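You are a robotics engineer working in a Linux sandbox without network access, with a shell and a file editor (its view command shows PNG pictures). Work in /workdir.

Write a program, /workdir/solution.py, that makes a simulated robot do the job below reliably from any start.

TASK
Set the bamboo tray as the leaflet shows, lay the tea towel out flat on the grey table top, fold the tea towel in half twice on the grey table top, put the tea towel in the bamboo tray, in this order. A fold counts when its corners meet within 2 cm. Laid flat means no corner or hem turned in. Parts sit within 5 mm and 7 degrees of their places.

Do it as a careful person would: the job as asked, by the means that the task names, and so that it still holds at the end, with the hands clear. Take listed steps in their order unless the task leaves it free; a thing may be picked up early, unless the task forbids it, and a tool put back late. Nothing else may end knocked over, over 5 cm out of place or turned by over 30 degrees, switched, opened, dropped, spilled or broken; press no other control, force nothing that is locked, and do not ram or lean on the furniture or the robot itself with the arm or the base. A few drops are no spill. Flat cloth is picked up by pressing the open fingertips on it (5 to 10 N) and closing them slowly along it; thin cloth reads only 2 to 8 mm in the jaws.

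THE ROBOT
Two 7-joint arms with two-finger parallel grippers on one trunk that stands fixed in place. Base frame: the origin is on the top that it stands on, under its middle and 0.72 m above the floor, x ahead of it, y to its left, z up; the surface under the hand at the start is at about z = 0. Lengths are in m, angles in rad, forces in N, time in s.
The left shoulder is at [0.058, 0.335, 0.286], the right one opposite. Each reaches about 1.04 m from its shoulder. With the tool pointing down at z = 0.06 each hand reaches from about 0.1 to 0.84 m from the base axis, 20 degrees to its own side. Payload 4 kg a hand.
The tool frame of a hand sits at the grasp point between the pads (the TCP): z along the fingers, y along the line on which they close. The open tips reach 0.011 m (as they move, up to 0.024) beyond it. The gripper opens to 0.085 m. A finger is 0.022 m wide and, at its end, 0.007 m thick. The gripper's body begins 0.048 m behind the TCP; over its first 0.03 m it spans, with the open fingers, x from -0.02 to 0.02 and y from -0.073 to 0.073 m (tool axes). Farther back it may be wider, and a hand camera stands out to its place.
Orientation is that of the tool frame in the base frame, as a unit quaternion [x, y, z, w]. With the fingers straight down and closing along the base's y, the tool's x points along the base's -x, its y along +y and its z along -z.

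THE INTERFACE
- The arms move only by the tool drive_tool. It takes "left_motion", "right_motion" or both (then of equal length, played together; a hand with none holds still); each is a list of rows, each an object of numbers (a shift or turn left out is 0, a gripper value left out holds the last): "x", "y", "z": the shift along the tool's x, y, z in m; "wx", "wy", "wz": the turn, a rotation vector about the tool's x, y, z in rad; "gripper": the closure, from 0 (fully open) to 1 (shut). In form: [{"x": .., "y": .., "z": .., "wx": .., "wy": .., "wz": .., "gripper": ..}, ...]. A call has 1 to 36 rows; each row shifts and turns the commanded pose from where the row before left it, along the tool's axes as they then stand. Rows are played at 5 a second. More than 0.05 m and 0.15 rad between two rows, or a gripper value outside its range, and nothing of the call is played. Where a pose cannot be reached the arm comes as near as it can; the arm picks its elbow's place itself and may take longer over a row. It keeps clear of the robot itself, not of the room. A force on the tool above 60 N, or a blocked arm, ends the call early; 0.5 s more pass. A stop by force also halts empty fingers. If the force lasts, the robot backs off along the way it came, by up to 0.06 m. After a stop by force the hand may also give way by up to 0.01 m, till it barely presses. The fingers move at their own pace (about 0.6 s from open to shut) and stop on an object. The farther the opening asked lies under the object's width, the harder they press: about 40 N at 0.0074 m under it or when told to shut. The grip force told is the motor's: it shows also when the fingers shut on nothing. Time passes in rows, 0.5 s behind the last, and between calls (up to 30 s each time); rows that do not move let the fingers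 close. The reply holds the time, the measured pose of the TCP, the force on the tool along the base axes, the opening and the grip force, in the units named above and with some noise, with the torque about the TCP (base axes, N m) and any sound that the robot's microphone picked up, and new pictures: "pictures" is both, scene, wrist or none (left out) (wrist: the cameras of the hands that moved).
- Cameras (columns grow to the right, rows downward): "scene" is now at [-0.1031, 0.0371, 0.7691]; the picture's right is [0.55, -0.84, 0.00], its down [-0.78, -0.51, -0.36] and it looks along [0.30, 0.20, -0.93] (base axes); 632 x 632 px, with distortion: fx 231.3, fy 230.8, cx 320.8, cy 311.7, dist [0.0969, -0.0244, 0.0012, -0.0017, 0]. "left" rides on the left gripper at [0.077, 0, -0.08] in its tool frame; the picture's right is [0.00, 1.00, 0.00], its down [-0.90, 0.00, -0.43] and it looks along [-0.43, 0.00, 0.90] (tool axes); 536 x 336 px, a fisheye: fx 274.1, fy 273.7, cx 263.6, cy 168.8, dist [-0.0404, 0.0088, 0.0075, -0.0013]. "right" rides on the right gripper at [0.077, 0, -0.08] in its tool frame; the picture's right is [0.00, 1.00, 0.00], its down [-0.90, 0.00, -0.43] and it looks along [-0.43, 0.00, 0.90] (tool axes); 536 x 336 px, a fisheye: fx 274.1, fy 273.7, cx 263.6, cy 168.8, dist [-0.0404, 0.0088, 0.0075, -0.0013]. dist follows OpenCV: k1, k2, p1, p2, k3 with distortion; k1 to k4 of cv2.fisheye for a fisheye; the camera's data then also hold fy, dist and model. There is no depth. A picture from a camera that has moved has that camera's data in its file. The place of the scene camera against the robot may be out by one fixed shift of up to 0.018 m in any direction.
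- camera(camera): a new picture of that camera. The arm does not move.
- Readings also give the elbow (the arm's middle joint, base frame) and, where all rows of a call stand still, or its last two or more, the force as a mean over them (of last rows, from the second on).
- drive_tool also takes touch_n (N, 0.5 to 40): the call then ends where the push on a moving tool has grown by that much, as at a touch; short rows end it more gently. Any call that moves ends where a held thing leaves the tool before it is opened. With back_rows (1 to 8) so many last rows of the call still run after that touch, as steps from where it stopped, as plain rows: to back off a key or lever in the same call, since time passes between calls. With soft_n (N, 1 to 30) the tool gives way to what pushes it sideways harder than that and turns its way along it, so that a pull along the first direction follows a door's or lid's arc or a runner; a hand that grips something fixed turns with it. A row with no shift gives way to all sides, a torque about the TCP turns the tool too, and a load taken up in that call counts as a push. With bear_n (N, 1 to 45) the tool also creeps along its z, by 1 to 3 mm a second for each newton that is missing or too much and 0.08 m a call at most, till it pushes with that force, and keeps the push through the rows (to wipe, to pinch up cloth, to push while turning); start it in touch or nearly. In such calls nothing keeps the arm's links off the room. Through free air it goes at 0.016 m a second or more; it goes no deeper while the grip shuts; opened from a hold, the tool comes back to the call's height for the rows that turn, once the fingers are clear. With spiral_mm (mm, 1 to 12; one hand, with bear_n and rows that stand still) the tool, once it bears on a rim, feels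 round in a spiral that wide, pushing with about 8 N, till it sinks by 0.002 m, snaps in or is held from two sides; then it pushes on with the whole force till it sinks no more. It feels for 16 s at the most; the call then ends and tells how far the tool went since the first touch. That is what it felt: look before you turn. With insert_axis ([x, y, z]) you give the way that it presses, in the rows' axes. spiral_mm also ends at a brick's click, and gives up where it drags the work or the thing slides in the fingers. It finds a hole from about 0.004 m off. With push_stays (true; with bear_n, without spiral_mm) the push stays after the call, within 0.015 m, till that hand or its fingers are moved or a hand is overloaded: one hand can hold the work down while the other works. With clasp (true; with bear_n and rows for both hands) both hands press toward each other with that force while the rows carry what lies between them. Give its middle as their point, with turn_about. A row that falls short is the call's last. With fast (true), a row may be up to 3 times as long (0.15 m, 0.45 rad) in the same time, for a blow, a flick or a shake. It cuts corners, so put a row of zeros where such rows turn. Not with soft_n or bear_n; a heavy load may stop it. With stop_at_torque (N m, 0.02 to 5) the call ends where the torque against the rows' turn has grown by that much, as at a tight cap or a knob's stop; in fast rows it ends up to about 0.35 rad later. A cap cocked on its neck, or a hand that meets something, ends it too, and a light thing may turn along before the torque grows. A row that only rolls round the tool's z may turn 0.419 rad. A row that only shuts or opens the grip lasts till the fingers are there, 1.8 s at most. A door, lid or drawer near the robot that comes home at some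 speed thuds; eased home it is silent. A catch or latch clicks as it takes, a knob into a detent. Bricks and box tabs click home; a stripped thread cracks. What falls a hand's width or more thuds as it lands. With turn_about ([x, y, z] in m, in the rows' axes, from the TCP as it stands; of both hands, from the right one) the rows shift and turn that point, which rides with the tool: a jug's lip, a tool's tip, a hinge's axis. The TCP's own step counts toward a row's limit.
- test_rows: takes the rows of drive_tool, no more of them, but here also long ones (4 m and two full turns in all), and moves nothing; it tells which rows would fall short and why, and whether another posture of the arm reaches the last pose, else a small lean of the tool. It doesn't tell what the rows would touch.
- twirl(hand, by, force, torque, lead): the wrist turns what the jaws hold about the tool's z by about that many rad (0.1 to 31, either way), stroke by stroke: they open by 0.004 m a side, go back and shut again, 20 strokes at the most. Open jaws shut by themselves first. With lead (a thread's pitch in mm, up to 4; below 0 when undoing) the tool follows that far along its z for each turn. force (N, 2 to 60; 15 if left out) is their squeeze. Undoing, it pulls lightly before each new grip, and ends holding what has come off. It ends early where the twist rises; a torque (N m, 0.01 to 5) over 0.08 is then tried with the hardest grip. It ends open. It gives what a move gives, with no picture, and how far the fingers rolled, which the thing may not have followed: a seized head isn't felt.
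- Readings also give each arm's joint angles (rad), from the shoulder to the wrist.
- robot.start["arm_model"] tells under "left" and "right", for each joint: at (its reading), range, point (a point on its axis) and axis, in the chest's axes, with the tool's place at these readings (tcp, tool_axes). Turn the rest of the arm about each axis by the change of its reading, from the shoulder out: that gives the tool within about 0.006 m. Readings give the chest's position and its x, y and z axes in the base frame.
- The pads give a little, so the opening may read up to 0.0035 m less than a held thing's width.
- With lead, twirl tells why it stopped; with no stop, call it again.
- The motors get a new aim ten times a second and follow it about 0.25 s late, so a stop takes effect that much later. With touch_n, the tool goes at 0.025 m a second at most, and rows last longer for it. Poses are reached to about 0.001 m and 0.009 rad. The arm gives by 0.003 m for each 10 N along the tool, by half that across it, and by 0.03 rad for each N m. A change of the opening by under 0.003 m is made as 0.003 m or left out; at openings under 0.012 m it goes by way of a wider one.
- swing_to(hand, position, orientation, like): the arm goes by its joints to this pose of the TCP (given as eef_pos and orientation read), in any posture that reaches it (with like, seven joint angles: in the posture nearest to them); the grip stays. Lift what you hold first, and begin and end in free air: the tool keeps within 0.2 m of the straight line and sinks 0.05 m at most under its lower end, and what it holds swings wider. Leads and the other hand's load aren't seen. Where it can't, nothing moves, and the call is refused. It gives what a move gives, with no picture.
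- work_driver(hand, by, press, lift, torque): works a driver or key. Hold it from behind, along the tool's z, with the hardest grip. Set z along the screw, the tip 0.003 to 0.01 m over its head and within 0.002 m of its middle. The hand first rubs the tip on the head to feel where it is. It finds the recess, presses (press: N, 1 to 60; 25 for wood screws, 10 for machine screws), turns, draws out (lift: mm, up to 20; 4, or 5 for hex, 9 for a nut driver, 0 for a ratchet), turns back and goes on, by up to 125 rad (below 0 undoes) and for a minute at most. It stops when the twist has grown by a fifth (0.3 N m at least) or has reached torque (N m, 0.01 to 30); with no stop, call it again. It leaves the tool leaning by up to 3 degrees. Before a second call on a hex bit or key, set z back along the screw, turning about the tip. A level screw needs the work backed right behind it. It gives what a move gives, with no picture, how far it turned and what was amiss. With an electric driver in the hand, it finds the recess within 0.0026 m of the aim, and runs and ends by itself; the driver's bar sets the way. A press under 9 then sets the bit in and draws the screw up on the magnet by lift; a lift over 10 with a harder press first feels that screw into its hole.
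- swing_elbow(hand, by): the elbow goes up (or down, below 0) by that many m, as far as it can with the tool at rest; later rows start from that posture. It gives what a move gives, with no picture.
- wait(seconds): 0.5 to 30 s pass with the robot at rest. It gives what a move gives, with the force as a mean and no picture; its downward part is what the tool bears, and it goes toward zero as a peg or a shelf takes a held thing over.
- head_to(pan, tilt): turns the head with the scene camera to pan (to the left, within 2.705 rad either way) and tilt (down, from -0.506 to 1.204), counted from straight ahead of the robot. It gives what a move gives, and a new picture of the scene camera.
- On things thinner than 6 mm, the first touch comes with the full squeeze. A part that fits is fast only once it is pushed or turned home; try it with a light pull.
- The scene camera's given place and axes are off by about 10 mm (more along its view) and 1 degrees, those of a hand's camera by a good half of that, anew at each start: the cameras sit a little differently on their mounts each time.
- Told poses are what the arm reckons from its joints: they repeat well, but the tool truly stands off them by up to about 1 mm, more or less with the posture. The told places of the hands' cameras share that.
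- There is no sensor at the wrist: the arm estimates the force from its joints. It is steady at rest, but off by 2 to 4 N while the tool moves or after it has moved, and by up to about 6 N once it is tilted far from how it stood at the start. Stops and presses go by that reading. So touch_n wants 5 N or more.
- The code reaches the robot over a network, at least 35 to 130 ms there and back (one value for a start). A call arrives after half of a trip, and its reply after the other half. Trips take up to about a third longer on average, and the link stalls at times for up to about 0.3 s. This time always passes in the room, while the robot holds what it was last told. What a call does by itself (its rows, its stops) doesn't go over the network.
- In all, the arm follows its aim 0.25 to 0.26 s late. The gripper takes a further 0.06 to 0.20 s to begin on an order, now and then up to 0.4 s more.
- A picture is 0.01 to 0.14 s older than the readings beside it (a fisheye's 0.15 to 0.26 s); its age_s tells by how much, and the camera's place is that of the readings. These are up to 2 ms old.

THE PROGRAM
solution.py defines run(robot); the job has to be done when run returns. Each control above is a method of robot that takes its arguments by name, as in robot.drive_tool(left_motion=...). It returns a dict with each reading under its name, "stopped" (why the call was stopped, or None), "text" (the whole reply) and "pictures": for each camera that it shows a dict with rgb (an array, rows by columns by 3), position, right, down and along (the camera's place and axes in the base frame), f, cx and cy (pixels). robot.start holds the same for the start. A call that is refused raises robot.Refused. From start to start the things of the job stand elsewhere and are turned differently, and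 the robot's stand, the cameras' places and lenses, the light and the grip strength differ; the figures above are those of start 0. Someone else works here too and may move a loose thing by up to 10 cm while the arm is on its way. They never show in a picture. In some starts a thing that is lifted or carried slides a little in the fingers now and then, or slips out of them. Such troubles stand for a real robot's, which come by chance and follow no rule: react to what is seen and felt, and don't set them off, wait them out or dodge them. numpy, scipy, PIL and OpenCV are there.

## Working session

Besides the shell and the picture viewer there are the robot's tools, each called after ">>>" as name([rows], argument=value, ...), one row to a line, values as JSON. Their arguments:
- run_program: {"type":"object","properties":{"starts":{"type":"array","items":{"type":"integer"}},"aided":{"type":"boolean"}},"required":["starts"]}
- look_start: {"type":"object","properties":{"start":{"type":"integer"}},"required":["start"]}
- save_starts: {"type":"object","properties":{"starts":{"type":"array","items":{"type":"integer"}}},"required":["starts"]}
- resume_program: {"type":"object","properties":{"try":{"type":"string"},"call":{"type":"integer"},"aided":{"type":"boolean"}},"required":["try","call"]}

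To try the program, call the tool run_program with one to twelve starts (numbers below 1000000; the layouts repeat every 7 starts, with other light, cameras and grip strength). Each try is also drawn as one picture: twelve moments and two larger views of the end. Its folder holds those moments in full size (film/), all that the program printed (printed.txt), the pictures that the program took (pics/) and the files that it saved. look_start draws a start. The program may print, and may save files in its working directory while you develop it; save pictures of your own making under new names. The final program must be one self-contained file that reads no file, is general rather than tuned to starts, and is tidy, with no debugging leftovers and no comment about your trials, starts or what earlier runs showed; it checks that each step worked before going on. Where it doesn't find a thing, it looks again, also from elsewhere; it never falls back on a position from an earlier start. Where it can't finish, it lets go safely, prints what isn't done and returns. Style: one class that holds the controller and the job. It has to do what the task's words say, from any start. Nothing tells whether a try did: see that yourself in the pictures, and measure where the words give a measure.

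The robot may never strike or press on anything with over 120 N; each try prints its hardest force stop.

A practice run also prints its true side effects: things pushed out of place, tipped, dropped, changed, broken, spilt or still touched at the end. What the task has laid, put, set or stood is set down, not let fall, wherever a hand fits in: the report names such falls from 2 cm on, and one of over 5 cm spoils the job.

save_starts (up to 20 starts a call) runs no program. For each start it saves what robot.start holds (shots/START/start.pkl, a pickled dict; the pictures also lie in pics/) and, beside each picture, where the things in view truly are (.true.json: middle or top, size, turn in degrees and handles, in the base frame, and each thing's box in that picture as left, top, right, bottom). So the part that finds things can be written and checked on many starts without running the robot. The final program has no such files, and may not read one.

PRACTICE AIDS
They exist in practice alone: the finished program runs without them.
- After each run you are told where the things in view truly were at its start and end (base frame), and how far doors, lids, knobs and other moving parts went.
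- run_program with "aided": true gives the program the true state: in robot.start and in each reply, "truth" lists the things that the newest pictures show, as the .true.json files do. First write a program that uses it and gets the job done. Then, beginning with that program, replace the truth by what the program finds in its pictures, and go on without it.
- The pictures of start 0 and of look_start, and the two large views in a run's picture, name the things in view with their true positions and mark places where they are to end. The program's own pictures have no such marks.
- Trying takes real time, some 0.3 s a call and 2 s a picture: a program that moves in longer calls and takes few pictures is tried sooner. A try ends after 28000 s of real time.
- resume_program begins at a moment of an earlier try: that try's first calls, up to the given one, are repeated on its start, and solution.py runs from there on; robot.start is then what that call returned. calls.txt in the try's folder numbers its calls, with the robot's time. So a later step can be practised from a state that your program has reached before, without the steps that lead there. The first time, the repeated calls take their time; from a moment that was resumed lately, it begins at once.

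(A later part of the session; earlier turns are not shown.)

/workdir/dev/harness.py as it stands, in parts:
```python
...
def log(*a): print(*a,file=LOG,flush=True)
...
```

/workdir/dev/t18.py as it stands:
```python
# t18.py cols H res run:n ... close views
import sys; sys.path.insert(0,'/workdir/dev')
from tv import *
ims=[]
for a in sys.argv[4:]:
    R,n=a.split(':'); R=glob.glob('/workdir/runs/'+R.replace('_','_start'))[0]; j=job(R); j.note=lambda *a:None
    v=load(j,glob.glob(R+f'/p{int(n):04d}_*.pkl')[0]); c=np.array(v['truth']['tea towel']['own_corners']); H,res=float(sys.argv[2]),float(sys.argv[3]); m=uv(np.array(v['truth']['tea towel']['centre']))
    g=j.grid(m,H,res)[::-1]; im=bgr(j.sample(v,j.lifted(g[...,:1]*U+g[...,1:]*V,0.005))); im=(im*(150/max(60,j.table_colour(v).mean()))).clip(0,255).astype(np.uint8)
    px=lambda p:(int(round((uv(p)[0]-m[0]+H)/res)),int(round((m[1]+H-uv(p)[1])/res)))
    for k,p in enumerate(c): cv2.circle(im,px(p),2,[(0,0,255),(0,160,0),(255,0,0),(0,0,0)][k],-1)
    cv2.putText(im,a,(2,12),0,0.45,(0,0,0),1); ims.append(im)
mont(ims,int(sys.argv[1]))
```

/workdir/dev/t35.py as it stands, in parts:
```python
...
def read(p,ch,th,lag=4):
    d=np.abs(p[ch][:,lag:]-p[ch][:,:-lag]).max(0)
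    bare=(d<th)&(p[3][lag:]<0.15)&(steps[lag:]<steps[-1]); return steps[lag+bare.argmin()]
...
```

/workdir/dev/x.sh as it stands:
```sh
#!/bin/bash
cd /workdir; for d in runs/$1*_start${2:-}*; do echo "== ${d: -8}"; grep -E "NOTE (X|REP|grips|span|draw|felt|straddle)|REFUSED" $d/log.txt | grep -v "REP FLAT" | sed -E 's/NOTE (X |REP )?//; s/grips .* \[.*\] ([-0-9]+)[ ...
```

```bash
cd /workdir; dev/x.sh 078 | grep -v -E "^  (SUB|open1|TURNED)" | cut -c1-260
```

```text
== start158
draw .48 g68:38 s42 .59 g81:31 l53 s32
  open 252 0:-3/5/z2 1*6/-4/z15 2*9/7/z18 3:2/2/z3 seen 3/7 R
  iron 264 0:-1/3/z2 1*2/-1/z9 2*9/7/z17 3:5/2/z3 seen 2/4  SUB brush1 274 01:-12/1|16 23:5/-2|14 z [1 11 14 1] 0.37 0.087
  FOLD1 286 01:-9/2|14 23:1/-3|13 z [1 11 14 1] 0.52 0.019 folded [5.0 -7.0] 3.0 [4.0 9.0] felt -0.0002
  FOLD2 316 01:-10/-1|12 02:-8/1|11 03:-1/-4|12 12:2/2|3 13:8/-3|10 23:6/-5|9 z [12 5 4 1] 0.27 0.031 folded [-4.0 3.0] 6.0 [3.0 4.0]
  STOWED 346 01:-2/-5|7 02:-6/-4|9 03:-1/2|8 12:-4/1|5 13:1/7|8 23:6/6|8 z [15 10 9 7] 0.28 0.036 folded [-4.0 -5.0] 1.0 [4.0 3.0] done 676.4 
== start159
draw .48 g67:38 s42 .6 g81:31 l44 s31
  open 252 0:-3/5/z2 1*3/-2/z14 2*-0/-1/z4 3:1/-2/z1 seen 7/1 R
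  iron 264 0:-0/3/z2 1*3/-0/z10 2*2/1/z6 3:3/1/z1 seen 2/2 R SUB brush1 274 01:-10/3|14 23:4/-3|9 z [1 11 8 1] 0.36 0.086
  FOLD1 286 01:-4/2|11 23:1/-4|8 z [1 11 8 1] 0.51 0.019 folded [6.0 -7.0] 3.0 [4.0 9.0] felt 0.0004
  FOLD2 316 01:-6/-1|7 02:-2/2|5 03:-1/-4|7 12:4/4|5 13:5/-2|6 23:1/-6|6 z [7 4 3 1] 0.27 0.026 folded [-4.0 0.0] 0.0 [3.0 4.0]
  STOWED 346 01:-2/1|6 02:-8/4|11 03:-2/5|10 12:-6/3|6 13:0/4|5 23:6/1|6 z [16 10 9 7] 0.28 0.033 folded [-6.0 -2.0] 0.0 [4.0 3.0] done 705.8 
== start160
draw .47 g67:38 s42 .58 g80:30 l42 s33
  open 292 0:-2/3/z1 1*7/-4/z17 2*7/4/z20 3:2/-0/z6 seen 10/7 R
  iron 304 0:-3/3/z1 1*3/-1/z10 2*2/0/z7 3:3/0/z6 seen 2/1  SUB brush1 314 01:-7/1|12 23:8/0|9 z [3 13 3 1] 0.36 0.086
  FOLD1 326 01:-1/0|8 23:7/-0|9 z [4 12 6 1] 0.52 0.019 folded [6.0 -7.0] 2.0 [4.0 9.0] felt 0.0002
  FOLD2 356 01:-2/1|4 02:-5/-1|6 03:3/-3|7 12:-3/-1|3 13:5/-4|7 23:8/-2|8 z [7 4 3 1] 0.27 0.024 folded [-5.0 1.0] 0.0 [3.0 4.0]
  STOWED 386 01:-2/-1|3 02:-6/-2|8 03:-3/7|10 12:-4/-1|5 13:-1/8|9 23:4/9|10 z [13 11 9 7] 0.27 0.028 folded [-6.0 -8.0] 5.0 [4.0 3.0] done 782.0 
== start161
draw .49 g69:38 s42 .57 g73:30 l55 s32
  open 252 0:-1/1/z1 1*7/-3/z14 2*9/5/z24 3:2/1/z4 seen 1/2 R
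  iron 264 0:-0/1/z1 1*4/-1/z9 2*3/2/z10 3:2/1/z4 seen 1/2  SUB brush1 274 01:-3/0|8 23:5/-2|8 z [3 11 7 1] 0.37 0.088
  FOLD1 286 01:-1/1|7 23:4/-3|9 z [3 10 8 1] 0.52 0.019 folded [5.0 -5.0] 3.0 [4.0 9.0] felt -0.0003
  FOLD2 316 01:-2/1|4 02:-4/-1|6 03:3/-6|9 12:-2/-2|3 13:5/-6|9 23:7/-4|8 z [7 4 3 1] 0.26 0.041 folded [-2.0 -0.0] 0.0 [3.0 4.0]
  STOWED 346 01:-1/3|3 02:-3/1|4 03:1/8|10 12:-1/-1|3 13:3/6|7 23:4/7|8 z [12 11 9 7] 0.27 0.049 folded [-8.0 -1.0] 0.0 [4.0 3.0] done 673.8 
== start162
draw .48 g66:38 s42 .58 g81:28 s29
  open 252 0:-5/5/z3 1*-0/-2/z11 2*4/-2/z9 3:4/2/z3 seen 2/6 R
  iron 264 0:-6/5/z3 1*-2/-2/z6 2*4/-2/z11 3:4/1/z3 seen 1/1 R SUB brush1 274 01:-6/1|10 23:6/2|9 z [1 9 7 1] 0.36 0.087
  FOLD1 286 01:-2/-1|6 23:4/1|9 z [1 7 9 1] 0.52 0.019 folded [5.0 -6.0] 3.0 [4.0 9.0] felt -0.0001
  FOLD2 316 01:-1/2|5 02:-1/1|11 03:4/-0|13 12:-1/-1|6 13:5/-2|9 23:6/-1|6 z [13 8 2 1] 0.27 0.025 folded [-4.0 3.0] 0.0 [3.0 4.0]
  STOWED 346 01:-3/1|4 02:-4/1|8 03:-4/8|12 12:-1/0|4 13:-1/6|8 23:1/6|6 z [15 12 8 7] 0.27 0.027 folded [-4.0 -3.0] 2.0 [4.0 3.0] done 710.5 
== start163
draw .49 g65:38 s42 .57 g80:30 l42 s32
  open 252 0:-3/3/z1 1*6/-3/z16 2*4/7/z15 3:1/0/z4 seen 8/3 R
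  iron 264 0:-2/1/z1 1*2/-1/z10 2*1/2/z11 3:2/0/z4 seen 7/1 R g5:31 s32
  open 282 0:-3/3/z1 1*3/0/z8 2*-1/0/z4 3:3/1/z5 seen 2/2 R
  iron 294 0:-2/0/z1 1*3/1/z8 2*-1/1/z5 3:3/1/z5 seen 3/2 R SUB brush1 304 01:-8/-1|10 23:9/-2|10 z [1 8 4 1] 0.37 0.087
  FOLD1 317 01:-1/-1|9 23:8/-1|9 z [1 10 6 1] 0.52 0.019 folded [4.0 -8.0] 4.0 [4.0 9.0] felt 0.0003
  FOLD2 347 01:-2/2|6 02:-1/6|9 03:7/3|11 12:1/4|5 13:9/1|10 23:8/-4|9 z [9 4 2 1] 0.27 0.023 folded [0.0 -3.0] 0.0 [3.0 4.0]
  STOWED 377 01:-4/4|6 02:-12/8|15 03:-8/15|17 12:-8/4|9 13:-4/11|12 23:4/7|8 z [12 10 8 7] 0.28 0.026 folded [-5.0 1.0] 7.0 [4.0 3.0] done 770.9 
== start164
draw .49 g66:39 s42 .59 g81:31 l42 s32
  open 252 0:-2/2/z1 1*7/-4/z15 2*5/6/z15 3:0/0/z3 seen 9/3 R
  iron 264 0:-2/0/z2 1*4/-1/z10 2*4/6/z14 3:2/1/z3 seen 1/2 R SUB brush1 274 01:-4/1|13 23:6/-1|13 z [1 13 12 1] 0.35 0.086
  FOLD1 286 01:3/-1|11 23:2/1|14 z [1 12 15 1] 0.52 0.018 folded [5.0 -6.0] 5.0 [4.0 9.0] felt -0.0009
  FOLD2 316 01:2/4|8 02:-1/1|8 03:6/-1|12 12:-4/-2|4 13:4/-5|7 23:7/-3|8 z [11 4 3 1] 0.28 0.027 folded [-5.0 1.0] 0.0 [3.0 4.0]
  STOWED 346 01:-6/6|11 02:-7/3|11 03:-4/10|15 12:-1/-3|3 13:1/4|6 23:3/7|8 z [18 11 10 7] 0.28 0.029 folded [-5.0 -2.0] 3.0 [4.0 3.0] done 711.6 
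== start165
draw .5 g69:38 s42 .59 g-8:23 r57 s23 .91 g82:31 s31
  open 269 0:-1/4/z1 1*-0/2/z5 2*3/1/z3 3:4/1/z3 seen 2/2 R
  iron 281 0:-2/3/z1 1*-0/2/z5 2*4/-0/z5 3:3/2/z3 seen 1/2 R SUB brush1 291 01:5/-6|8 23:-8/-4|9 z [1 2 1 3] 0.34 0.086
  FOLD1 303 01:4/-1|5 23:-4/-2|6 z [5 3 1 5] 0.52 0.014 folded [1.0 -9.0] 0.0 [3.0 9.0] felt 0.0001
  FOLD2 342 01:4/-5|6 02:-1/-5|12 03:-2/1|4 12:-4/-0|13 13:-6/6|9 23:-1/6|10 z [2 1 13 5] 0.27 0.023 folded [5.0 0.0] 3.0 [4.0 5.0]
  STOWED 372 01:6/4|7 02:9/-2|14 03:4/-4|5 12:4/-6|13 13:-2/-8|9 23:-6/-1|10 z [8 7 18 10] 0.27 0.028 folded [-6.0 -2.0] 4.0 [5.0 4.0] done 761.3 
== start166
draw .49 g66:38 s42 .58 g81:30 l47 s32
  open 255 0:-5/4/z2 1*3/-2/z14 2*5/5/z13 3:3/2/z5 seen 4/6  g7:31 s33
  open 273 0:-4/4/z2 1*1/1/z7 2*2/5/z2 3:3/2/z5 seen 3/2 R
  iron 285 0:-4/3/z1 1*0/1/z7 2*1/3/z3 3:3/1/z5 seen 1/2 R SUB brush1 295 01:-11/15|20 23:6/-3|6 z [1 9 1 1] 0.32 0.094
  FOLD1 307 01:-4/13|16 23:1/-4|5 z [1 9 4 1] 0.48 0.029 folded [-3.0 -18.0] 0.0 [4.0 9.0] s31 .38 g10:31 s32 .33 draw .46 g47:21 s20 .65 g-5:24 s30 .75 g13:21 s21 .79 g-0:20 s21 .72 draw .52 g66:38 s42 .55 g73:30 l63 s31 .82 g12:27 s28
  open 499 0*3/-9/z17 1:40/-0/z1 2:1/-3/z13 3*40/0/z1 seen 14/14 R
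  iron 515 0*-1/-5/z5 1:44/-4/z1 2:2/-1/z12 3*43/-1/z1 seen 15/16 R g-4:28 s28
  open 533 0*-3/-1/z4 1:38/1/z1 2:-1/-4/z14 3*41/1/z2 seen 14/14 R
  iron 549 0*-1/-2/z3 1:40/2/z1 2:3/0/z12 3*46/-4/z1 seen 15/15 R g0:30 s30
  open 568 0*-3/-2/z6 1:39/1/z1 2:-3/-5/z17 3*42/4/z3 seen 14/15 R
  iron 584 0*-3/-5/z7 1:39/3/z1 2:2/-0/z12 3*51/3/z2 seen 15/18 R g5:28 s27 .96 done 1480.6 
== start167
draw .48 g68:38 s42 .58 g80:31 l56 s32
  open 252 0:-3/2/z1 1*8/-6/z16 2*5/5/z17 3:2/1/z2 seen 9/2  g9:32 s32
  open 269 0*-0/2/z1 1:7/-4/z16 2:0/0/z7 3*7/2/z1 seen 2/6 R
  iron 285 0*-2/1/z1 1:3/-2/z12 2:1/1/z8 3*4/1/z1 seen 2/3 R SUB brush1 295 01:-1/-4|13 23:1/-2|3 z [5 18 8 6] 0.36 0.086
  FOLD1 307 01:2/-4|11 23:2/-2|4 z [6 16 9 7] 0.52 0.018 folded [6.0 -7.0] 4.0 [4.0 9.0] felt 0.0001
  FOLD2 337 01:1/5|6 02:-1/4|6 03:3/1|8 12:-1/-1|2 13:2/-4|5 23:4/-2|5 z [11 7 6 4] 0.27 0.03 folded [0.0 1.0] 7.0 [3.0 4.0]
  STOWED 367 01:-7/7|10 02:-8/6|11 03:-5/11|13 12:-1/-1|2 13:2/4|5 23:3/4|5 z [14 11 9 8] 0.27 0.038 folded [-8.0 -4.0] 5.0 [4.0 3.0] done 741.4 
== start168
draw .48 g68:38 s42 .6 g81:31 s32
  open 252 0:-3/2/z1 1*8/-5/z17 2*4/6/z15 3:2/2/z3 seen 3/4 R
  iron 264 0:-3/1/z2 1*4/-1/z10 2*2/3/z11 3:3/2/z3 seen 2/3 R SUB brush1 274 01:-4/-2|11 23:5/-1|9 z [1 11 8 1] 0.36 0.087
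  FOLD1 286 01:2/-4|11 23:6/1|12 z [1 11 11 1] 0.52 0.018 folded [6.0 -6.0] 4.0 [4.0 9.0] felt -0.001
  FOLD2 316 01:0/7|9 02:-1/7|10 03:8/6|15 12:-1/0|2 13:8/-1|9 23:9/-1|10 z [12 6 5 1] 0.26 0.025 folded [-2.0 -0.0] 0.0 [3.0 4.0]
  STOWED 346 01:-8/7|12 02:-11/6|14 03:-10/14|19 12:-3/-1|3 13:-1/7|8 23:1/8|9 z [15 11 10 7] 0.28 0.027 folded [-6.0 1.0] 7.0 [4.0 3.0] done 679.5 
== start169
draw .5 g67:39 s42 .6 g81:31 l42 s31
  open 252 0:-2/4/z1 1*4/-3/z12 2*8/6/z18 3:3/1/z4 seen 12/4 R
  iron 264 0:-2/2/z1 1*2/-2/z9 2*8/5/z16 3:4/2/z4 seen 2/4 R SUB brush1 274 01:-6/-1|11 23:4/-1|13 z [1 10 13 1] 0.36 0.086
  FOLD1 286 01:1/-1|9 23:-3/-1|14 z [1 10 15 1] 0.52 0.018 folded [6.0 -5.0] 3.0 [4.0 9.0] felt 0.0003
  FOLD2 316 01:-1/1|1 02:-1/4|5 03:2/1|5 12:-1/4|4 13:3/-0|5 23:4/-4|5 z [6 5 3 1] 0.27 0.021 folded [-2.0 1.0] 0.0 [3.0 4.0]
  STOWED 346 01:-2/4|5 02:-8/1|9 03:-4/6|9 12:-6/-2|7 13:-1/3|5 23:5/5|7 z [13 11 9 7] 0.27 0.028 folded [-4.0 -3.0] 4.0 [4.0 3.0] done 710.6 
```

```bash
cd /workdir; grep -n "camera right\|NOTE X" runs/078_start166/log.txt | sed -n '/285/,$p' | cut -c1-60 | tr '\n' ';' | cut -c1-2500; ls runs/078_start166/p0[3-6]*right.pkl | sed 's/.*p0//; s/_.*//' | tr '\n' ' '
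```

```text
338:285 camera right towel [[0.108, -0.289, 0.001], [0.113, ;341:NOTE X iron 285 0:-4/3/z1 1*0/1/z7 2*1/3/z3 3:3/1/z5 see;366:307 camera right towel [[0.284, -0.344, 0.001], [0.279, ;368:NOTE X folded [-3.0, -18.0] 0.0 [4.0, 9.0];387:325 camera right towel [[0.129, -0.059, 0.009], [0.163, ;388:NOTE X shut 325 0.38;408:343 camera right towel [[0.122, -0.017, 0.007], [0.163, ;409:NOTE X shut 343 0.33;426:359 camera right towel [[0.407, -0.074, 0.001], [0.409, ;427:NOTE X shut 359 0.46;447:377 camera right towel [[0.503, -0.205, 0.011], [0.444, ;448:NOTE X shut 377 0.65;468:395 camera right towel [[0.479, -0.066, 0.02], [0.429, -;469:NOTE X shut 395 0.75;488:412 camera right towel [[0.458, -0.038, 0.014], [0.438, ;489:NOTE X shut 412 0.79;509:430 camera right towel [[0.448, -0.283, 0.001], [0.472, ;510:NOTE X shut 430 0.72;527:446 camera right towel [[0.262, -0.353, 0.001], [0.361, ;528:NOTE X shut 446 0.52;547:463 camera right towel [[0.112, -0.299, 0.001], [0.335, ;548:NOTE X shut 463 0.55;569:481 camera right towel [[0.148, -0.276, 0.001], [0.147, ;570:NOTE X shut 481 0.82;590:499 camera right towel [[0.147, -0.003, 0.017], [0.163, ;593:NOTE X open 499 0*3/-9/z17 1:40/-0/z1 2:1/-3/z13 3*40/0/;611:515 camera right towel [[0.113, 0.004, 0.005], [0.138, -;614:NOTE X iron 515 0*-1/-5/z5 1:44/-4/z1 2:2/-1/z12 3*43/-1;635:533 camera right towel [[0.144, -0.007, 0.004], [0.175, ;638:NOTE X open 533 0*-3/-1/z4 1:38/1/z1 2:-1/-4/z14 3*41/1/;657:549 camera right towel [[0.114, -0.005, 0.003], [0.153, ;660:NOTE X iron 549 0*-1/-2/z3 1:40/2/z1 2:3/0/z12 3*46/-4/z;683:568 camera right towel [[0.134, -0.013, 0.006], [0.177, ;686:NOTE X open 568 0*-3/-2/z6 1:39/1/z1 2:-3/-5/z17 3*42/4/;705:584 camera right towel [[0.105, -0.017, 0.007], [0.158, ;708:NOTE X iron 584 0*-3/-5/z7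 1:39/3/z1 2:2/-0/z12 3*51/3/z;730:602 camera right towel [[0.145, -0.011, 0.007], [0.18, -;731:NOTE X shut 602 0.96;736:607 camera right towel [[0.145, -0.011, 0.007], [0.18, -;744:615 camera right towel [[0.18, -0.112, 0.007], [0.361, -;747:618 camera right towel [[0.18, -0.112, 0.007], [0.361, -;750:621 camera right towel [[0.18, -0.112, 0.007], [0.361, -;768:NOTE X done 1480.6;
307 325 343 359 377 395 412 430 446 463 481 499 515 533 549 568 584 602 607 615 618 621 
```

```bash
cd /workdir; python3 dev/t18.py 5 0.24 0.0013 078_166:285 078_166:307 078_166:325 078_166:343 078_166:359 078_166:377 078_166:395 078_166:412 078_166:430 078_166:463 078_166:481 078_166:499 078_166:533 078_166:584 078_166:602; sed -n 341,390p runs/078_start166/log.txt | cut -c1-250
```

```text
NOTE X iron 285 0:-4/3/z1 1*0/1/z7 2*1/3/z3 3:3/1/z5 seen 1/2 R
NOTE missing [1.0, 1.0, 1.0, 1.0, 0.0, 0.0] [-2.0, 0.0, 2.0, 2.0]
NOTE REP FLAT 285  z [1, 7, 3, 5] 0.98 0.008
286 drive_tool t582/817  l[0.6807, -0.0214, 0.3291] w0.0551 F[-0.1, 1.2, 0.1] q[-0.5, 0.4, -0.2, 1.3, 0.1, 1.4, -0.6] r[0.3447, -0.1626, 0.3842] w0.0551 F[0.2, -0.5, 1.6] q[0.8, 0.6, -0.5, 0.7, 0.3, 1.8, -0.3] 
287 drive_tool t589/822  l[0.4344, -0.1283, 0.0378] w0.0551 F[-2.9, 2.7, 0.6] q[-0.2, 0.7, -0.7, 2.1, 0.8, 0.6, 1.5] r[0.1419, -0.1418, 0.0384] w0.0551 F[0.1, -0.3, 0.7] q[1.0, 0.6, -0.3, 2.1, 0.4, 0.4, -1.1] 
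288 drive_tool t591/826 {'touch_n': 5} l[0.4353, -0.1266, 0.0245] w0.0551 F[1.3, 4.0, 1.7] q[-0.1, 0.7, -0.7, 2.1, 0.9, 0.6, 1.5] r[0.1431, -0.1421, 0.0241] w0.0551 F[0.6, -1.5, 2.1] q[1.0, 0.6, -0.2, 2.1, 0.4, 0.4, -1.1] 
289 drive_tool t595/837 {'bear_n': 8} l[0.4351, -0.1266, 0.0254] w0.0024 F[-2.4, 0.2, 8.8] q[-0.1, 0.7, -0.6, 2.1, 0.9, 0.6, 1.5] r[0.145, -0.1429, 0.0255] w0.0024 F[0.9, -0.9, 8.6] q[1.0, 0.6, -0.2, 2.1, 0.4, 0.4, -1.1] 
290 drive_tool t596/840  l[0.4349, -0.1262, 0.0306] w0.0024 F[0.0, 0.2, -0.9] q[-0.2, 0.7, -0.7, 2.1, 0.9, 0.6, 1.5] r[0.1435, -0.1428, 0.0304] w0.0024 F[0.6, 2.1, 0.8] q[1.0, 0.6, -0.2, 2.1, 0.4, 0.4, -1.1] 
291 drive_tool t598/848  l[0.4357, -0.1271, 0.1899] w0.0024 F[-1.8, 0.9, -1.9] q[-0.4, 0.4, -0.9, 2.0, 0.4, 1.0, 1.6] r[0.1423, -0.1433, 0.1912] w0.0024 F[-0.3, 2.2, -0.3] q[0.7, 0.3, -0.6, 1.9, 0.2, 0.9, -0.5] 
292 drive_tool t603/861  l[0.1679, -0.0262, 0.157] w0.002 F[0.6, 0.8, 2.4] q[0.4, 0.2, -1.0, 2.3, 0.2, 0.7, -0.7] r[0.1673, -0.3182, 0.1566] w0.0024 F[-1.5, -0.3, 1.4] q[0.1, 0.5, -0.8, 2.0, 0.4, 0.9, 1.2] 
293 wait t605/864 {'seconds': 1.0} 
294 drive_tool t606/869  l[0.3278, -0.0253, 0.0958] w0.002 F[0.7, -0.5, 2.0] q[-0.0, 0.4, -0.7, 2.4, 0.5, 0.5, -0.3] r[0.3287, -0.3184, 0.0942] w0.0024 F[-1.4, 0.3, 2.0] q[0.3, 0.8, -0.7, 1.5, 0.6, 1.0, 1.2] 
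295 camera scene towel [[0.255, -0.351, 0.001], [0.244, -0.336, 0.009], [0.263, 0.011, 0.001], [0.269, 0.008, 0.001]] 0.32 0.094
NOTE REP SUB brush1 295 01:-11/15|20 23:6/-3|6 z [1, 9, 1, 1] 0.32 0.094
296 drive_tool t609/880  l[0.1669, -0.0252, 0.1551] w0.002 F[1.4, 0.0, 1.5] q[0.3, 0.2, -1.1, 2.3, 0.3, 0.7, -0.8] r[0.1667, -0.3194, 0.1571] w0.0024 F[-1.1, 1.2, 1.4] q[0.1, 0.4, -0.8, 2.0, 0.4, 0.9, 1.3] 
297 wait t611/883 {'seconds': 1.0} 
298 drive_tool t614/896  l[0.3981, -0.0253, 0.0356] w0.002 F[0.1, -0.5, 0.1] q[-0.1, 0.6, -0.5, 2.5, 1.0, 0.3, -0.5] r[0.3977, -0.3172, 0.0344] w0.0024 F[-1.1, 0.9, 2.4] q[0.4, 1.0, -0.6, 1.3, 0.6, 1.0, 1.3] 
299 drive_tool t616/901  l[0.3987, -0.0245, 0.0353] w0.0299 F[-0.4, 0.3, -0.8] q[-0.1, 0.6, -0.5, 2.5, 1.0, 0.3, -0.5] r[0.3976, -0.3178, 0.0345] w0.0303 F[0.0, -1.3, 2.1] q[0.4, 1.0, -0.6, 1.3, 0.6, 1.0, 1.2] 
300 drive_tool t618/906  l[0.4118, -0.0257, 0.0345] w0.0299 F[0.5, 1.7, 2.4] q[-0.2, 0.6, -0.5, 2.5, 1.0, 0.3, -0.5] r[0.412, -0.3166, 0.0342] w0.0303 F[0.9, -1.1, 2.6] q[0.4, 1.1, -0.6, 1.2, 0.6, 1.1, 1.3] 
301 drive_tool t619/911 {'bear_n': 8} l[0.4121, -0.0255, 0.0284] w0.0299 F[-2.2, 1.1, 0.5] q[-0.1, 0.6, -0.4, 2.5, 1.1, 0.3, -0.5] r[0.4123, -0.3166, 0.0259] w0.0303 F[-0.4, -1.3, 4.6] q[0.4, 1.1, -0.6, 1.2, 0.6, 1.0, 1.3] 
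302 drive_tool t621/915  l[0.412, -0.0253, 0.0844] w0.0299 F[0.0, -0.4, 0.5] q[-0.4, 0.5, -0.8, 2.4, 0.7, 0.5, -0.2] r[0.4111, -0.3182, 0.0848] w0.0303 F[0.7, -0.8, 0.1] q[0.4, 1.0, -0.6, 1.2, 0.6, 1.1, 1.3] 
303 drive_tool t624/918  l[0.6819, -0.0231, 0.3283] w0.0853 F[-0.4, 0.6, 1.1] q[-0.7, 0.4, -0.7, 1.3, 0.3, 1.5, -0.7] 
304 drive_tool t626/919  r[0.4108, -0.318, 0.1497] w0.0303 F[0.5, -1.2, 0.4] q[0.4, 0.9, -0.7, 1.1, 0.5, 1.3, 1.3] 
305 drive_tool t629/923  r[0.3447, -0.1614, 0.3847] w0.0853 F[-0.7, 0.1, -0.3] q[0.9, 0.6, -0.3, 0.8, 0.2, 1.8, -0.3] 
306 wait t630/924 {'seconds': 0.5} 
307 camera right towel [[0.284, -0.344, 0.001], [0.279, -0.332, 0.009], [0.295, 0.018, 0.004], [0.296, 0.013, 0.001]] 0.48 0.029
NOTE REP FOLD1 307 01:-4/13|16 23:1/-4|5 z [1, 9, 4, 1] 0.48 0.029
NOTE X folded [-3.0, -18.0] 0.0 [4.0, 9.0]
308 drive_tool t632/927  l[0.6816, -0.0228, 0.3286] w0.0551 F[-0.4, 0.3, 1.4] q[-0.7, 0.4, -0.7, 1.3, 0.3, 1.5, -0.7] r[0.3448, -0.1607, 0.3849] w0.0551 F[-1.2, 0.5, 0.7] q[0.9, 0.6, -0.3, 0.7, 0.2, 1.8, -0.3] 
309 drive_tool t637/934  l[0.3288, -0.0086, 0.038] w0.0551 F[-0.2, -0.1, 1.3] q[-2.0, -0.6, -2.3, 2.5, -0.8, 0.5, 1.2] r[0.3169, -0.3092, 0.0376] w0.0551 F[0.1, -1.3, 0.6] q[0.4, 0.9, -0.6, 1.6, 0.6, 0.8, 1.1] 
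310 drive_tool t638/938 {'touch_n': 5} l[0.3294, -0.0097, 0.0249] w0.0551 F[-0.5, 2.0, 2.0] q[-2.1, -0.7, -2.4, 2.5, -0.9, 0.5, 1.3] r[0.3165, -0.3101, 0.0242] w0.0551 F[1.0, -1.7, 0.9] q[0.4, 0.9, -0.6, 1.6, 0.6, 0.8, 1.1] 
311 drive_tool t647/971 {'bear_n': 8} l[0.33, -0.0105, 0.0284] w0.0037 F[-1.1, 1.5, 8.2] q[-2.1, -0.7, -2.4, 2.5, -0.9, 0.5, 1.3] r[0.3181, -0.3099, 0.027] w0.0031 F[-0.7, -1.6, 7.7] q[0.4, 0.9, -0.6, 1.6, 0.6, 0.8, 1.1] 
312 drive_tool t648/975  l[0.3292, -0.009, 0.0348] w0.0037 F[-0.4, 2.2, 0.7] q[-2.1, -0.6, -2.3, 2.5, -0.8, 0.5, 1.3] r[0.3174, -0.3096, 0.0302] w0.0031 F[1.2, -1.2, 1.1] q[0.4, 0.9, -0.6, 1.6, 0.6, 0.8, 1.1] 
313 drive_tool t651/991  l[0.3871, -0.0603, 0.3901] w0.0037 F[-1.1, 0.7, 0.7] q[-1.1, 0.4, -2.0, 1.7, 0.3, 1.6, 0.7] r[0.1784, -0.2685, 0.3907] w0.0031 F[0.9, -0.7, 0.0] q[0.3, 0.2, -0.6, 1.4, 0.1, 1.6, 0.6] 
314 drive_tool t654/1001 {'touch_n': 5} l[0.3956, -0.0525, 0.3899] w0.0037 F[-1.2, -0.7, -0.2] q[-1.2, 0.4, -2.0, 1.7, 0.4, 1.6, 0.7] r[0.1698, -0.2772, 0.3903] w0.0031 F[1.3, 2.6, 1.3] q[0.2, 0.2, -0.6, 1.5, 0.1, 1.6, 0.7] stopped in row 13 (right h
NOTE span 0.3135 0.0037 0.0031 0.0
315 drive_tool t662/1033  l[0.4651, -0.1337, 0.1078] w0.0037 F[-1.7, 0.0, 1.1] q[-0.5, 0.9, -1.3, 2.0, 1.0, 1.1, 1.1] r[0.1486, -0.1348, 0.1076] w0.0031 F[0.3, 1.9, 1.7] q[0.8, 0.5, -0.5, 2.0, 0.3, 0.7, -0.7] 
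316 drive_tool t664/1038  l[0.4656, -0.0393, 0.0359] w0.0037 F[0.9, -0.9, 1.7] q[-0.7, 1.0, -1.2, 2.3, 1.3, 0.9, 0.9] r[0.149, -0.0414, 0.0359] w0.0031 F[3.5, 0.3, 1.9] q[1.2, 0.7, -0.3, 1.9, 0.4, 0.6, -1.0] 
317 drive_tool t666/1043  l[0.4659, -0.0395, 0.0359] w0.0296 F[-0.1, 1.4, 1.4] q[-0.7, 1.0, -1.2, 2.3, 1.3, 0.9, 0.9] r[0.1479, -0.0421, 0.0354] w0.0299 F[0.6, 0.0, -0.2] q[1.2, 0.7, -0.3, 2.0, 0.4, 0.6, -1.0] 
318 drive_tool t668/1047  l[0.4651, -0.0082, 0.0349] w0.0296 F[-1.5, -0.2, 2.3] q[-0.8, 0.9, -1.2, 2.4, 1.3, 0.9, 0.9] r[0.1488, -0.0092, 0.0355] w0.0299 F[0.9, -1.6, 1.2] q[1.2, 0.7, -0.3, 1.9, 0.4, 0.6, -1.0] 
319 drive_tool t669/1051 {'bear_n': 8} l[0.4651, -0.0082, 0.0283] w0.0296 F[0.4, 0.0, -0.2] q[-0.7, 1.0, -1.2, 2.4, 1.4, 0.9, 0.9] r[0.149, -0.0094, 0.0269] w0.0299 F[-0.8, -1.5, 2.2] q[1.2, 0.7, -0.3, 1.9, 0.4, 0.6, -1.0] 
320 drive_tool t670/1054  l[0.466, -0.0065, 0.0847] w0.0296 F[0.5, 1.1, -0.7] q[-0.9, 0.8, -1.4, 2.3, 1.1, 1.0, 1.1] r[0.1492, -0.0092, 0.0854] w0.0299 F[0.0, -0.5, 0.4] q[1.2, 0.6, -0.4, 1.9, 0.3, 0.7, -1.0] 
321 drive_tool t677/1058  l[0.679, -0.0229, 0.3308] w0.0853 F[0.3, -0.4, 2.6] q[-0.8, 0.5, -0.8, 1.3, 0.3, 1.5, -0.8] 
322 drive_tool t678/1059  r[0.1486, -0.0088, 0.1505] w0.0299 F[-0.2, 0.6, -0.5] q[1.1, 0.5, -0.4, 1.8, 0.3, 0.9, -0.9] 
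323 drive_tool t680/1061  r[0.3436, -0.1621, 0.3849] w0.0853 F[-1.3, -1.0, 0.5] q[0.8, 0.6, -0.4, 0.8, 0.2, 1.8, -0.3] 
324 wait t681/1062 {'seconds': 0.5} 
325 camera right towel [[0.129, -0.059, 0.009], [0.163, 0.013, 0.001], [0.474, 0.013, 0.001], [0.47, -0.009, 0.001]] 0.38 0.031
NOTE X shut 325 0.38
NOTE grips 0.2926 [0.3096, 0.3329] 10.6265 0.3167
326 drive_tool t683/1064  l[0.6788, -0.0224, 0.3304] w0.0384 F[-0.1, -1.0, 1.0] q[-0.8, 0.5, -0.8, 1.3, 0.3, 1.5, -0.8] r[0.3438, -0.1614, 0.3851] w0.0384 F[-0.9, -0.5, 1.1] q[0.8, 0.6, -0.4, 0.8, 0.2, 1.8, -0.3] 
```

View /workdir/v/a.png

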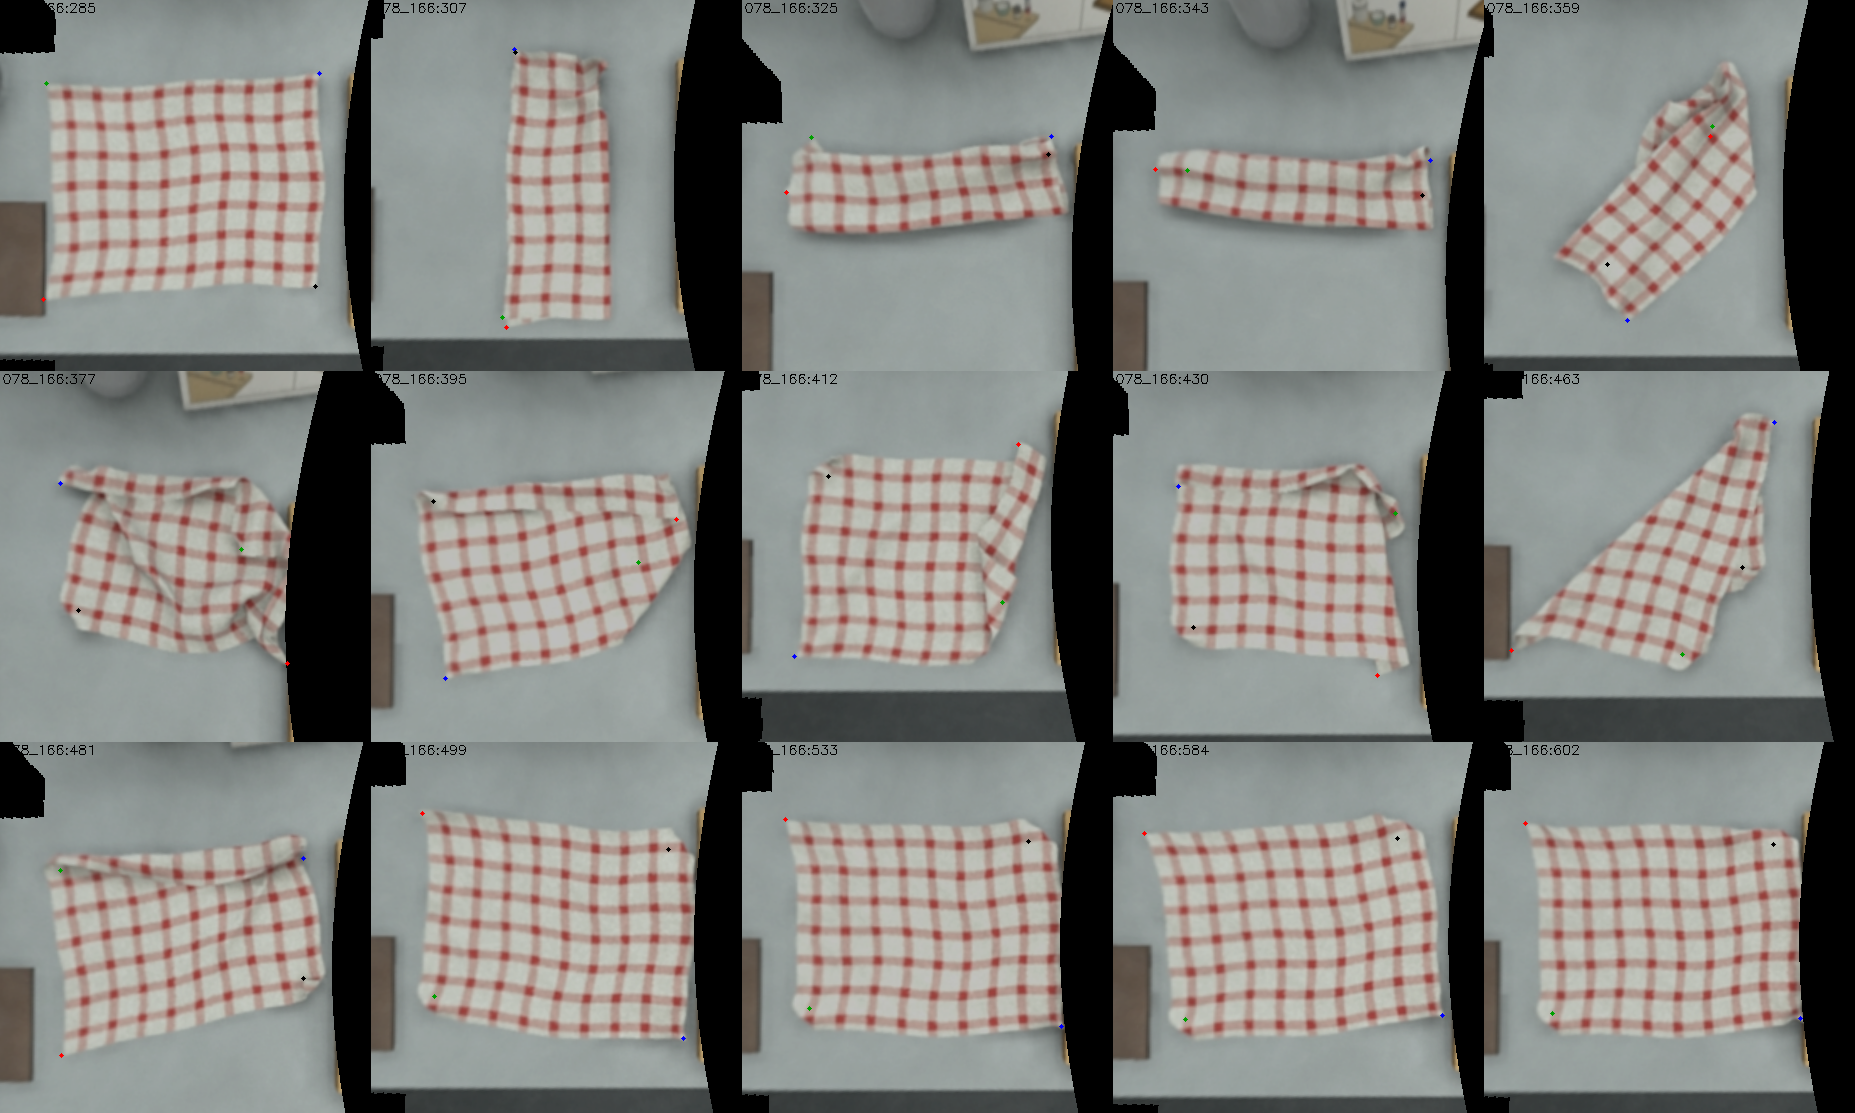

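```bash
cd /workdir; cat > dev/t40.py <<'E'
import re,glob,sys
for R in sorted(sum([glob.glob('runs/'+a+'*') for a in sys.argv[1:]],[])):
    L=open(R+'/log.txt').read().split('\n')
    for i,l in enumerate(L):
        if l.startswith('NOTE REP FLAT'):
            k=next((k for k in range(i,len(L)) if 'REP FOLD1' in L[k]),None)
            if k is None: continue
            W=[re.findall(r' w0\.00(\d+)',x) for x in L[i:k] if len(re.findall(r' w0\.00(\d+)',x))==2]
            p=[x for x in L[i:k] if 'bear_n' in x][0]; t=[x for x in L[i:k] if 'touch_n' in x][0]
            g=lambda x:[eval(a) for a in re.findall(r'[lr](\[.*?\])',x)]
            P,T=g(p),g(t)
            print(R[5:8],R[14:],'L',' '.join(w[0].ljust(2,'0') for w in W),'R',' '.join(w[1].ljust(2,'0') for w in W),'z %.1f %.1f > %.1f %.1f'%(T[0][2]*1e3,T[1][2]*1e3,P[0][2]*1e3,P[1][2]*1e3),'at',P[0][:2],'q',re.findall(r'q(\[.*?\])',p)[0],L[k][15:52],L[k+1][14:32])
E
python3 dev/t40.py 070 077 078; python3 dev/t18.py 4 0.19 0.0008 078_166:307 077_155:286 070_138:286 078_164:286
```

```text
070 137 L 24 24 24 24 24 R 24 24 24 24 24 z 24.1 23.9 > 25.7 25.4 at [0.438, -0.1776] q [0.1, 0.7, -0.4, 2.0, 0.5, 0.5, 1.1] 379 01:11/-4|12 23:33/16|36 z [18, 15 [18.0, 3.0] 9.0 [3
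070 138 L 25 25 25 21 21 R 25 25 25 25 25 z 23.5 24.4 > 25.6 26.2 at [0.4475, -0.0964] q [-0.2, 0.7, -0.7, 2.2, 1.0, 0.5, 1.5] 281 01:0/11|17 23:-20/-8|23 z [1, 14, [0.0, -11.0] 12.0 
070 139 L 21 21 21 21 21 R 23 23 23 23 23 z 23.7 24.1 > 25.3 25.9 at [0.4551, -0.1741] q [0.0, 0.7, -0.4, 2.0, 0.6, 0.5, 1.9] 310 01:1/-5|9 23:1/1|14 z [2, 10, 15, [6.0, -4.0] 4.0 [4
070 140 L 24 24 24 24 24 R 28 28 24 24 24 z 24.5 24.0 > 25.5 25.6 at [0.4443, -0.138] q [-0.3, 0.9, -0.9, 2.1, 1.1, 0.8, 1.4] 299 01:-1/-1|9 23:9/1|10 z [1, 10, 5, [5.0, -4.0] 4.0 [4
070 141 L 22 22 22 22 22 R 33 30 30 30 30 z 24.1 24.2 > 25.6 25.7 at [0.4513, -0.149] q [-0.4, 1.0, -1.1, 2.0, 1.2, 0.9, 1.3] 318 01:-1/-1|9 23:6/-0|10 z [1, 10, 9 [4.0, -9.0] 1.0 [4
070 142 L 25 25 25 25 25 R 25 25 25 25 25 z 23.2 24.0 > 25.5 25.6 at [0.4469, -0.1508] q [-0.4, 1.0, -1.1, 2.1, 1.2, 0.9, 1.3] 299 01:1/-2|8 23:4/3|11 z [1, 9, 11,  [5.0, -6.0] 3.0 [4
070 143 L 22 22 22 22 22 R 22 22 22 22 22 z 24.0 24.5 > 26.2 25.8 at [0.437, -0.1129] q [-0.1, 0.7, -0.5, 2.2, 0.8, 0.5, 1.6] 313 01:-4/1|11 23:2/-4|11 z [1, 11, 1 [6.0, -7.0] 5.0 [4
070 144 L 20 20 20 20 20 R 23 23 23 23 23 z 23.5 24.1 > 25.3 25.2 at [0.4511, -0.1019] q [-0.3, 0.7, -0.7, 2.2, 1.0, 0.6, 1.5] 281 01:-4/-2|11 23:8/1|9 z [1, 11, 2, [7.0, -4.0] 2.0 [4
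070 145 L 25 25 25 25 25 R 29 29 25 22 25 z 23.5 24.4 > 25.5 25.8 at [0.4299, -0.0968] q [-0.1, 0.7, -0.5, 2.2, 0.8, 0.4, 1.6] 281 01:7/4|13 23:59/-36|69 z [1, 11,  [4.0, -12.0] 8.0 [
077 146 L 27 27 27 27 27 27 27 R 20 20 20 20 20 20 20 z 23.7 24.1 > 25.4 25.5 at [0.4521, -0.1462] q [0.0, 0.7, -0.4, 2.1, 0.6, 0.5, 1.2] 353 01:14/8|17 23:-2/-16|17 z [5, 2,  [17.0, -6.0] 7.0 [
077 147 L 20 20 20 20 20 20 20 R 23 23 23 23 23 23 23 z 24.3 23.7 > 25.6 25.2 at [0.4439, -0.1754] q [0.1, 0.7, -0.3, 2.0, 0.4, 0.5, 2.0] 433 01:-6/-1|6 23:6/1|8 z [1, 1, 11,  [6.0, -7.0] 5.0 [4
077 148 L 20 20 20 20 20 20 20 R 24 24 24 24 24 24 24 z 23.3 24.0 > 26.8 25.4 at [0.447, -0.1276] q [-0.1, 0.7, -0.6, 2.1, 0.8, 0.5, 0.8] 434 01:5/1|7 23:1/-1|11 z [7, 2, 6, 1 [1.0, -5.0] 0.0 [3
077 149 L 20 20 20 20 20 20 20 R 24 24 24 24 24 24 24 z 24.3 24.5 > 25.9 25.9 at [0.4432, -0.141] q [-0.3, 0.8, -0.9, 2.1, 1.0, 0.7, 1.5] 304 01:-5/5|10 23:4/1|9 z [6, 13, 9,  [5.0, -6.0] 2.0 [4
077 150 L 23 23 23 23 23 23 23 R 21 21 21 21 21 21 21 z 24.1 23.8 > 25.4 25.8 at [0.4646, -0.1347] q [-0.2, 0.7, -0.6, 2.1, 0.8, 0.6, 0.9] 490 01:-6/-1|6 23:4/-1|7 z [1, 1, 6,  [6.0, -6.0] 1.0 [4
077 151 L 21 21 21 21 21 21 21 R 27 27 27 23 23 23 23 z 23.9 24.0 > 25.5 25.5 at [0.4454, -0.1476] q [-0.4, 1.0, -1.1, 2.1, 1.2, 0.9, 1.3] 368 01:17/-13|24 23:8/16|18 z [7, 18, [10.0, 1.0] 8.0 [4
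077 152 L 20 20 20 20 20 20 20 R 23 23 23 23 23 23 23 z 24.3 23.5 > 26.0 25.2 at [0.4371, -0.1087] q [0.3, 0.6, 0.0, 2.2, -0.0, 0.3, 2.4] 287 01:-2/1|11 23:6/-1|8 z [1, 12, 6, [4.0, -6.0] 3.0 [4
077 153 L 20 20 20 20 20 20 20 R 76 24 24 24 24 24 24 z 24.0 23.7 > 25.6 25.9 at [0.4432, -0.1239] q [-0.2, 0.8, -0.8, 2.1, 1.0, 0.6, 1.4] 287 01:-8/1|13 23:3/-1|5 z [1, 11, 5, [5.0, -5.0] 3.0 [4
077 154 L 25 25 25 25 25 25 25 R 28 28 28 28 28 28 28 z 24.7 24.8 > 25.3 25.6 at [0.4462, -0.1512] q [-0.2, 0.8, -0.7, 2.1, 0.9, 0.6, 1.5] 378 01:-1/-1|9 23:6/-1|8 z [1, 10, 7, [8.0, -8.0] 4.0 [4
077 155 L 24 24 24 24 24 24 24 R 24 24 24 24 24 24 24 z 23.7 23.6 > 25.3 25.5 at [0.4449, -0.1394] q [-0.3, 0.9, -1.0, 2.1, 1.1, 0.8, 1.4] 317 01:-1/11|14 23:-19/-8|22 z [1, 10 [-3.0, -12.0] 16.0
077 156 L 19 19 19 19 19 19 19 R 29 29 24 24 24 24 24 z 23.4 24.2 > 25.3 25.5 at [0.4453, -0.1056] q [-0.2, 0.7, -0.6, 2.2, 0.9, 0.5, 1.5] 286 01:1/-1|10 23:4/-0|7 z [1, 11, 7, [5.0, -7.0] 2.0 [4
077 157 L 21 21 21 21 21 21 21 R 25 25 25 25 25 25 25 z 24.4 24.0 > 25.6 25.2 at [0.4468, -0.1049] q [-0.2, 0.7, -0.7, 2.2, 1.0, 0.6, 1.4] 300 01:2/-1|10 23:4/1|5 z [1, 11, 4,  [3.0, -7.0] 2.0 [4
078 158 L 23 23 23 23 23 23 23 R 23 23 23 23 23 23 23 z 23.6 23.5 > 25.6 25.8 at [0.441, -0.0935] q [-0.2, 0.7, -0.6, 2.2, 0.9, 0.5, 1.5] 286 01:-9/2|14 23:1/-3|13 z [1, 11, 1 [5.0, -7.0] 3.0 [4
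078 159 L 24 24 24 24 24 24 24 R 27 27 27 27 27 27 27 z 23.9 23.4 > 25.5 25.5 at [0.4474, -0.108] q [-0.2, 0.7, -0.7, 2.2, 0.9, 0.5, 1.5] 286 01:-4/2|11 23:1/-4|8 z [1, 11, 8, [6.0, -7.0] 3.0 [4
078 160 L 20 20 20 20 20 20 20 R 23 23 23 23 23 23 23 z 24.1 23.8 > 25.4 25.5 at [0.4427, -0.0805] q [0.1, 0.6, -0.2, 2.3, 0.4, 0.3, 2.0] 326 01:-1/0|8 23:7/-0|9 z [4, 12, 6,  [6.0, -7.0] 2.0 [4
078 161 L 21 21 21 21 21 21 21 R 25 25 25 21 21 21 25 z 24.4 23.7 > 25.7 25.7 at [0.432, -0.0923] q [-0.1, 0.6, -0.5, 2.3, 0.8, 0.4, 1.6] 286 01:-1/1|7 23:4/-3|9 z [3, 10, 8,  [5.0, -5.0] 3.0 [4
078 162 L 22 22 22 22 22 22 22 R 25 25 25 22 22 22 22 z 23.2 23.9 > 25.5 26.1 at [0.453, -0.1004] q [-0.3, 0.7, -0.7, 2.2, 1.0, 0.6, 1.5] 286 01:-2/-1|6 23:4/1|9 z [1, 7, 9, 1 [5.0, -6.0] 3.0 [4
078 163 L 21 21 21 21 21 21 21 R 23 23 23 23 23 23 23 z 23.9 23.7 > 25.5 26.0 at [0.4431, -0.1327] q [-0.3, 0.9, -0.9, 2.1, 1.1, 0.8, 1.3] 317 01:-1/-1|9 23:8/-1|9 z [1, 10, 6, [4.0, -8.0] 4.0 [4
078 164 L 19 19 19 19 19 19 19 R 24 24 24 24 24 24 24 z 23.9 24.2 > 25.6 25.8 at [0.4419, -0.0985] q [-0.1, 0.7, -0.5, 2.2, 0.8, 0.4, 1.6] 286 01:3/-1|11 23:2/1|14 z [1, 12, 15 [5.0, -6.0] 5.0 [4
078 165 L 24 24 24 24 24 24 24 R 24 24 24 24 24 24 24 z 23.9 24.4 > 26.3 25.6 at [0.453, -0.1773] q [0.0, 0.7, -0.4, 2.0, 0.6, 0.6, 1.9] 303 01:4/-1|5 23:-4/-2|6 z [5, 3, 1,  [1.0, -9.0] 0.0 [3
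078 166 L 24 24 24 20 20 20 20 R 24 24 24 24 24 24 24 z 24.5 24.1 > 25.4 25.5 at [0.4351, -0.1266] q [-0.1, 0.7, -0.6, 2.1, 0.9, 0.6, 1.5] 307 01:-4/13|16 23:1/-4|5 z [1, 9, 4, [-3.0, -18.0] 0.0 
078 167 L 20 20 20 20 20 20 20 R 24 24 24 24 24 24 24 z 23.5 24.2 > 25.6 25.7 at [0.453, -0.1773] q [0.1, 0.7, -0.4, 2.0, 0.5, 0.5, 1.9] 307 01:2/-4|11 23:2/-2|4 z [6, 16, 9, [6.0, -7.0] 4.0 [4
078 168 L 20 20 20 20 20 20 20 R 24 24 24 24 24 24 24 z 24.2 23.9 > 25.5 25.6 at [0.4412, -0.1168] q [-0.2, 0.8, -0.7, 2.2, 1.0, 0.6, 1.5] 286 01:2/-4|11 23:6/1|12 z [1, 11, 11 [6.0, -6.0] 4.0 [4
078 169 L 19 19 19 19 19 19 19 R 25 25 25 25 25 25 25 z 24.1 24.0 > 26.1 25.8 at [0.4484, -0.1004] q [-0.1, 0.7, -0.4, 2.2, 0.7, 0.4, 1.7] 286 01:1/-1|9 23:-3/-1|14 z [1, 10, 1 [6.0, -5.0] 3.0 [4Traceback (most recent call last):
  File "/workdir/dev/t18.py", line 7, in <module>
    v=load(j,glob.glob(R+f'/p{int(n):04d}_*.pkl')[0]); c=np.array(v['truth']['tea towel']['own_corners']); H,res=float(sys.argv[2]),float(sys.argv[3]); m=uv(np.array(v['truth']['tea towel']['centre']))
             ~~~~~~~~~~~~~~~~~~~~~~~~~~~~~~~~~~~~^^^
IndexError: list index out of range
```

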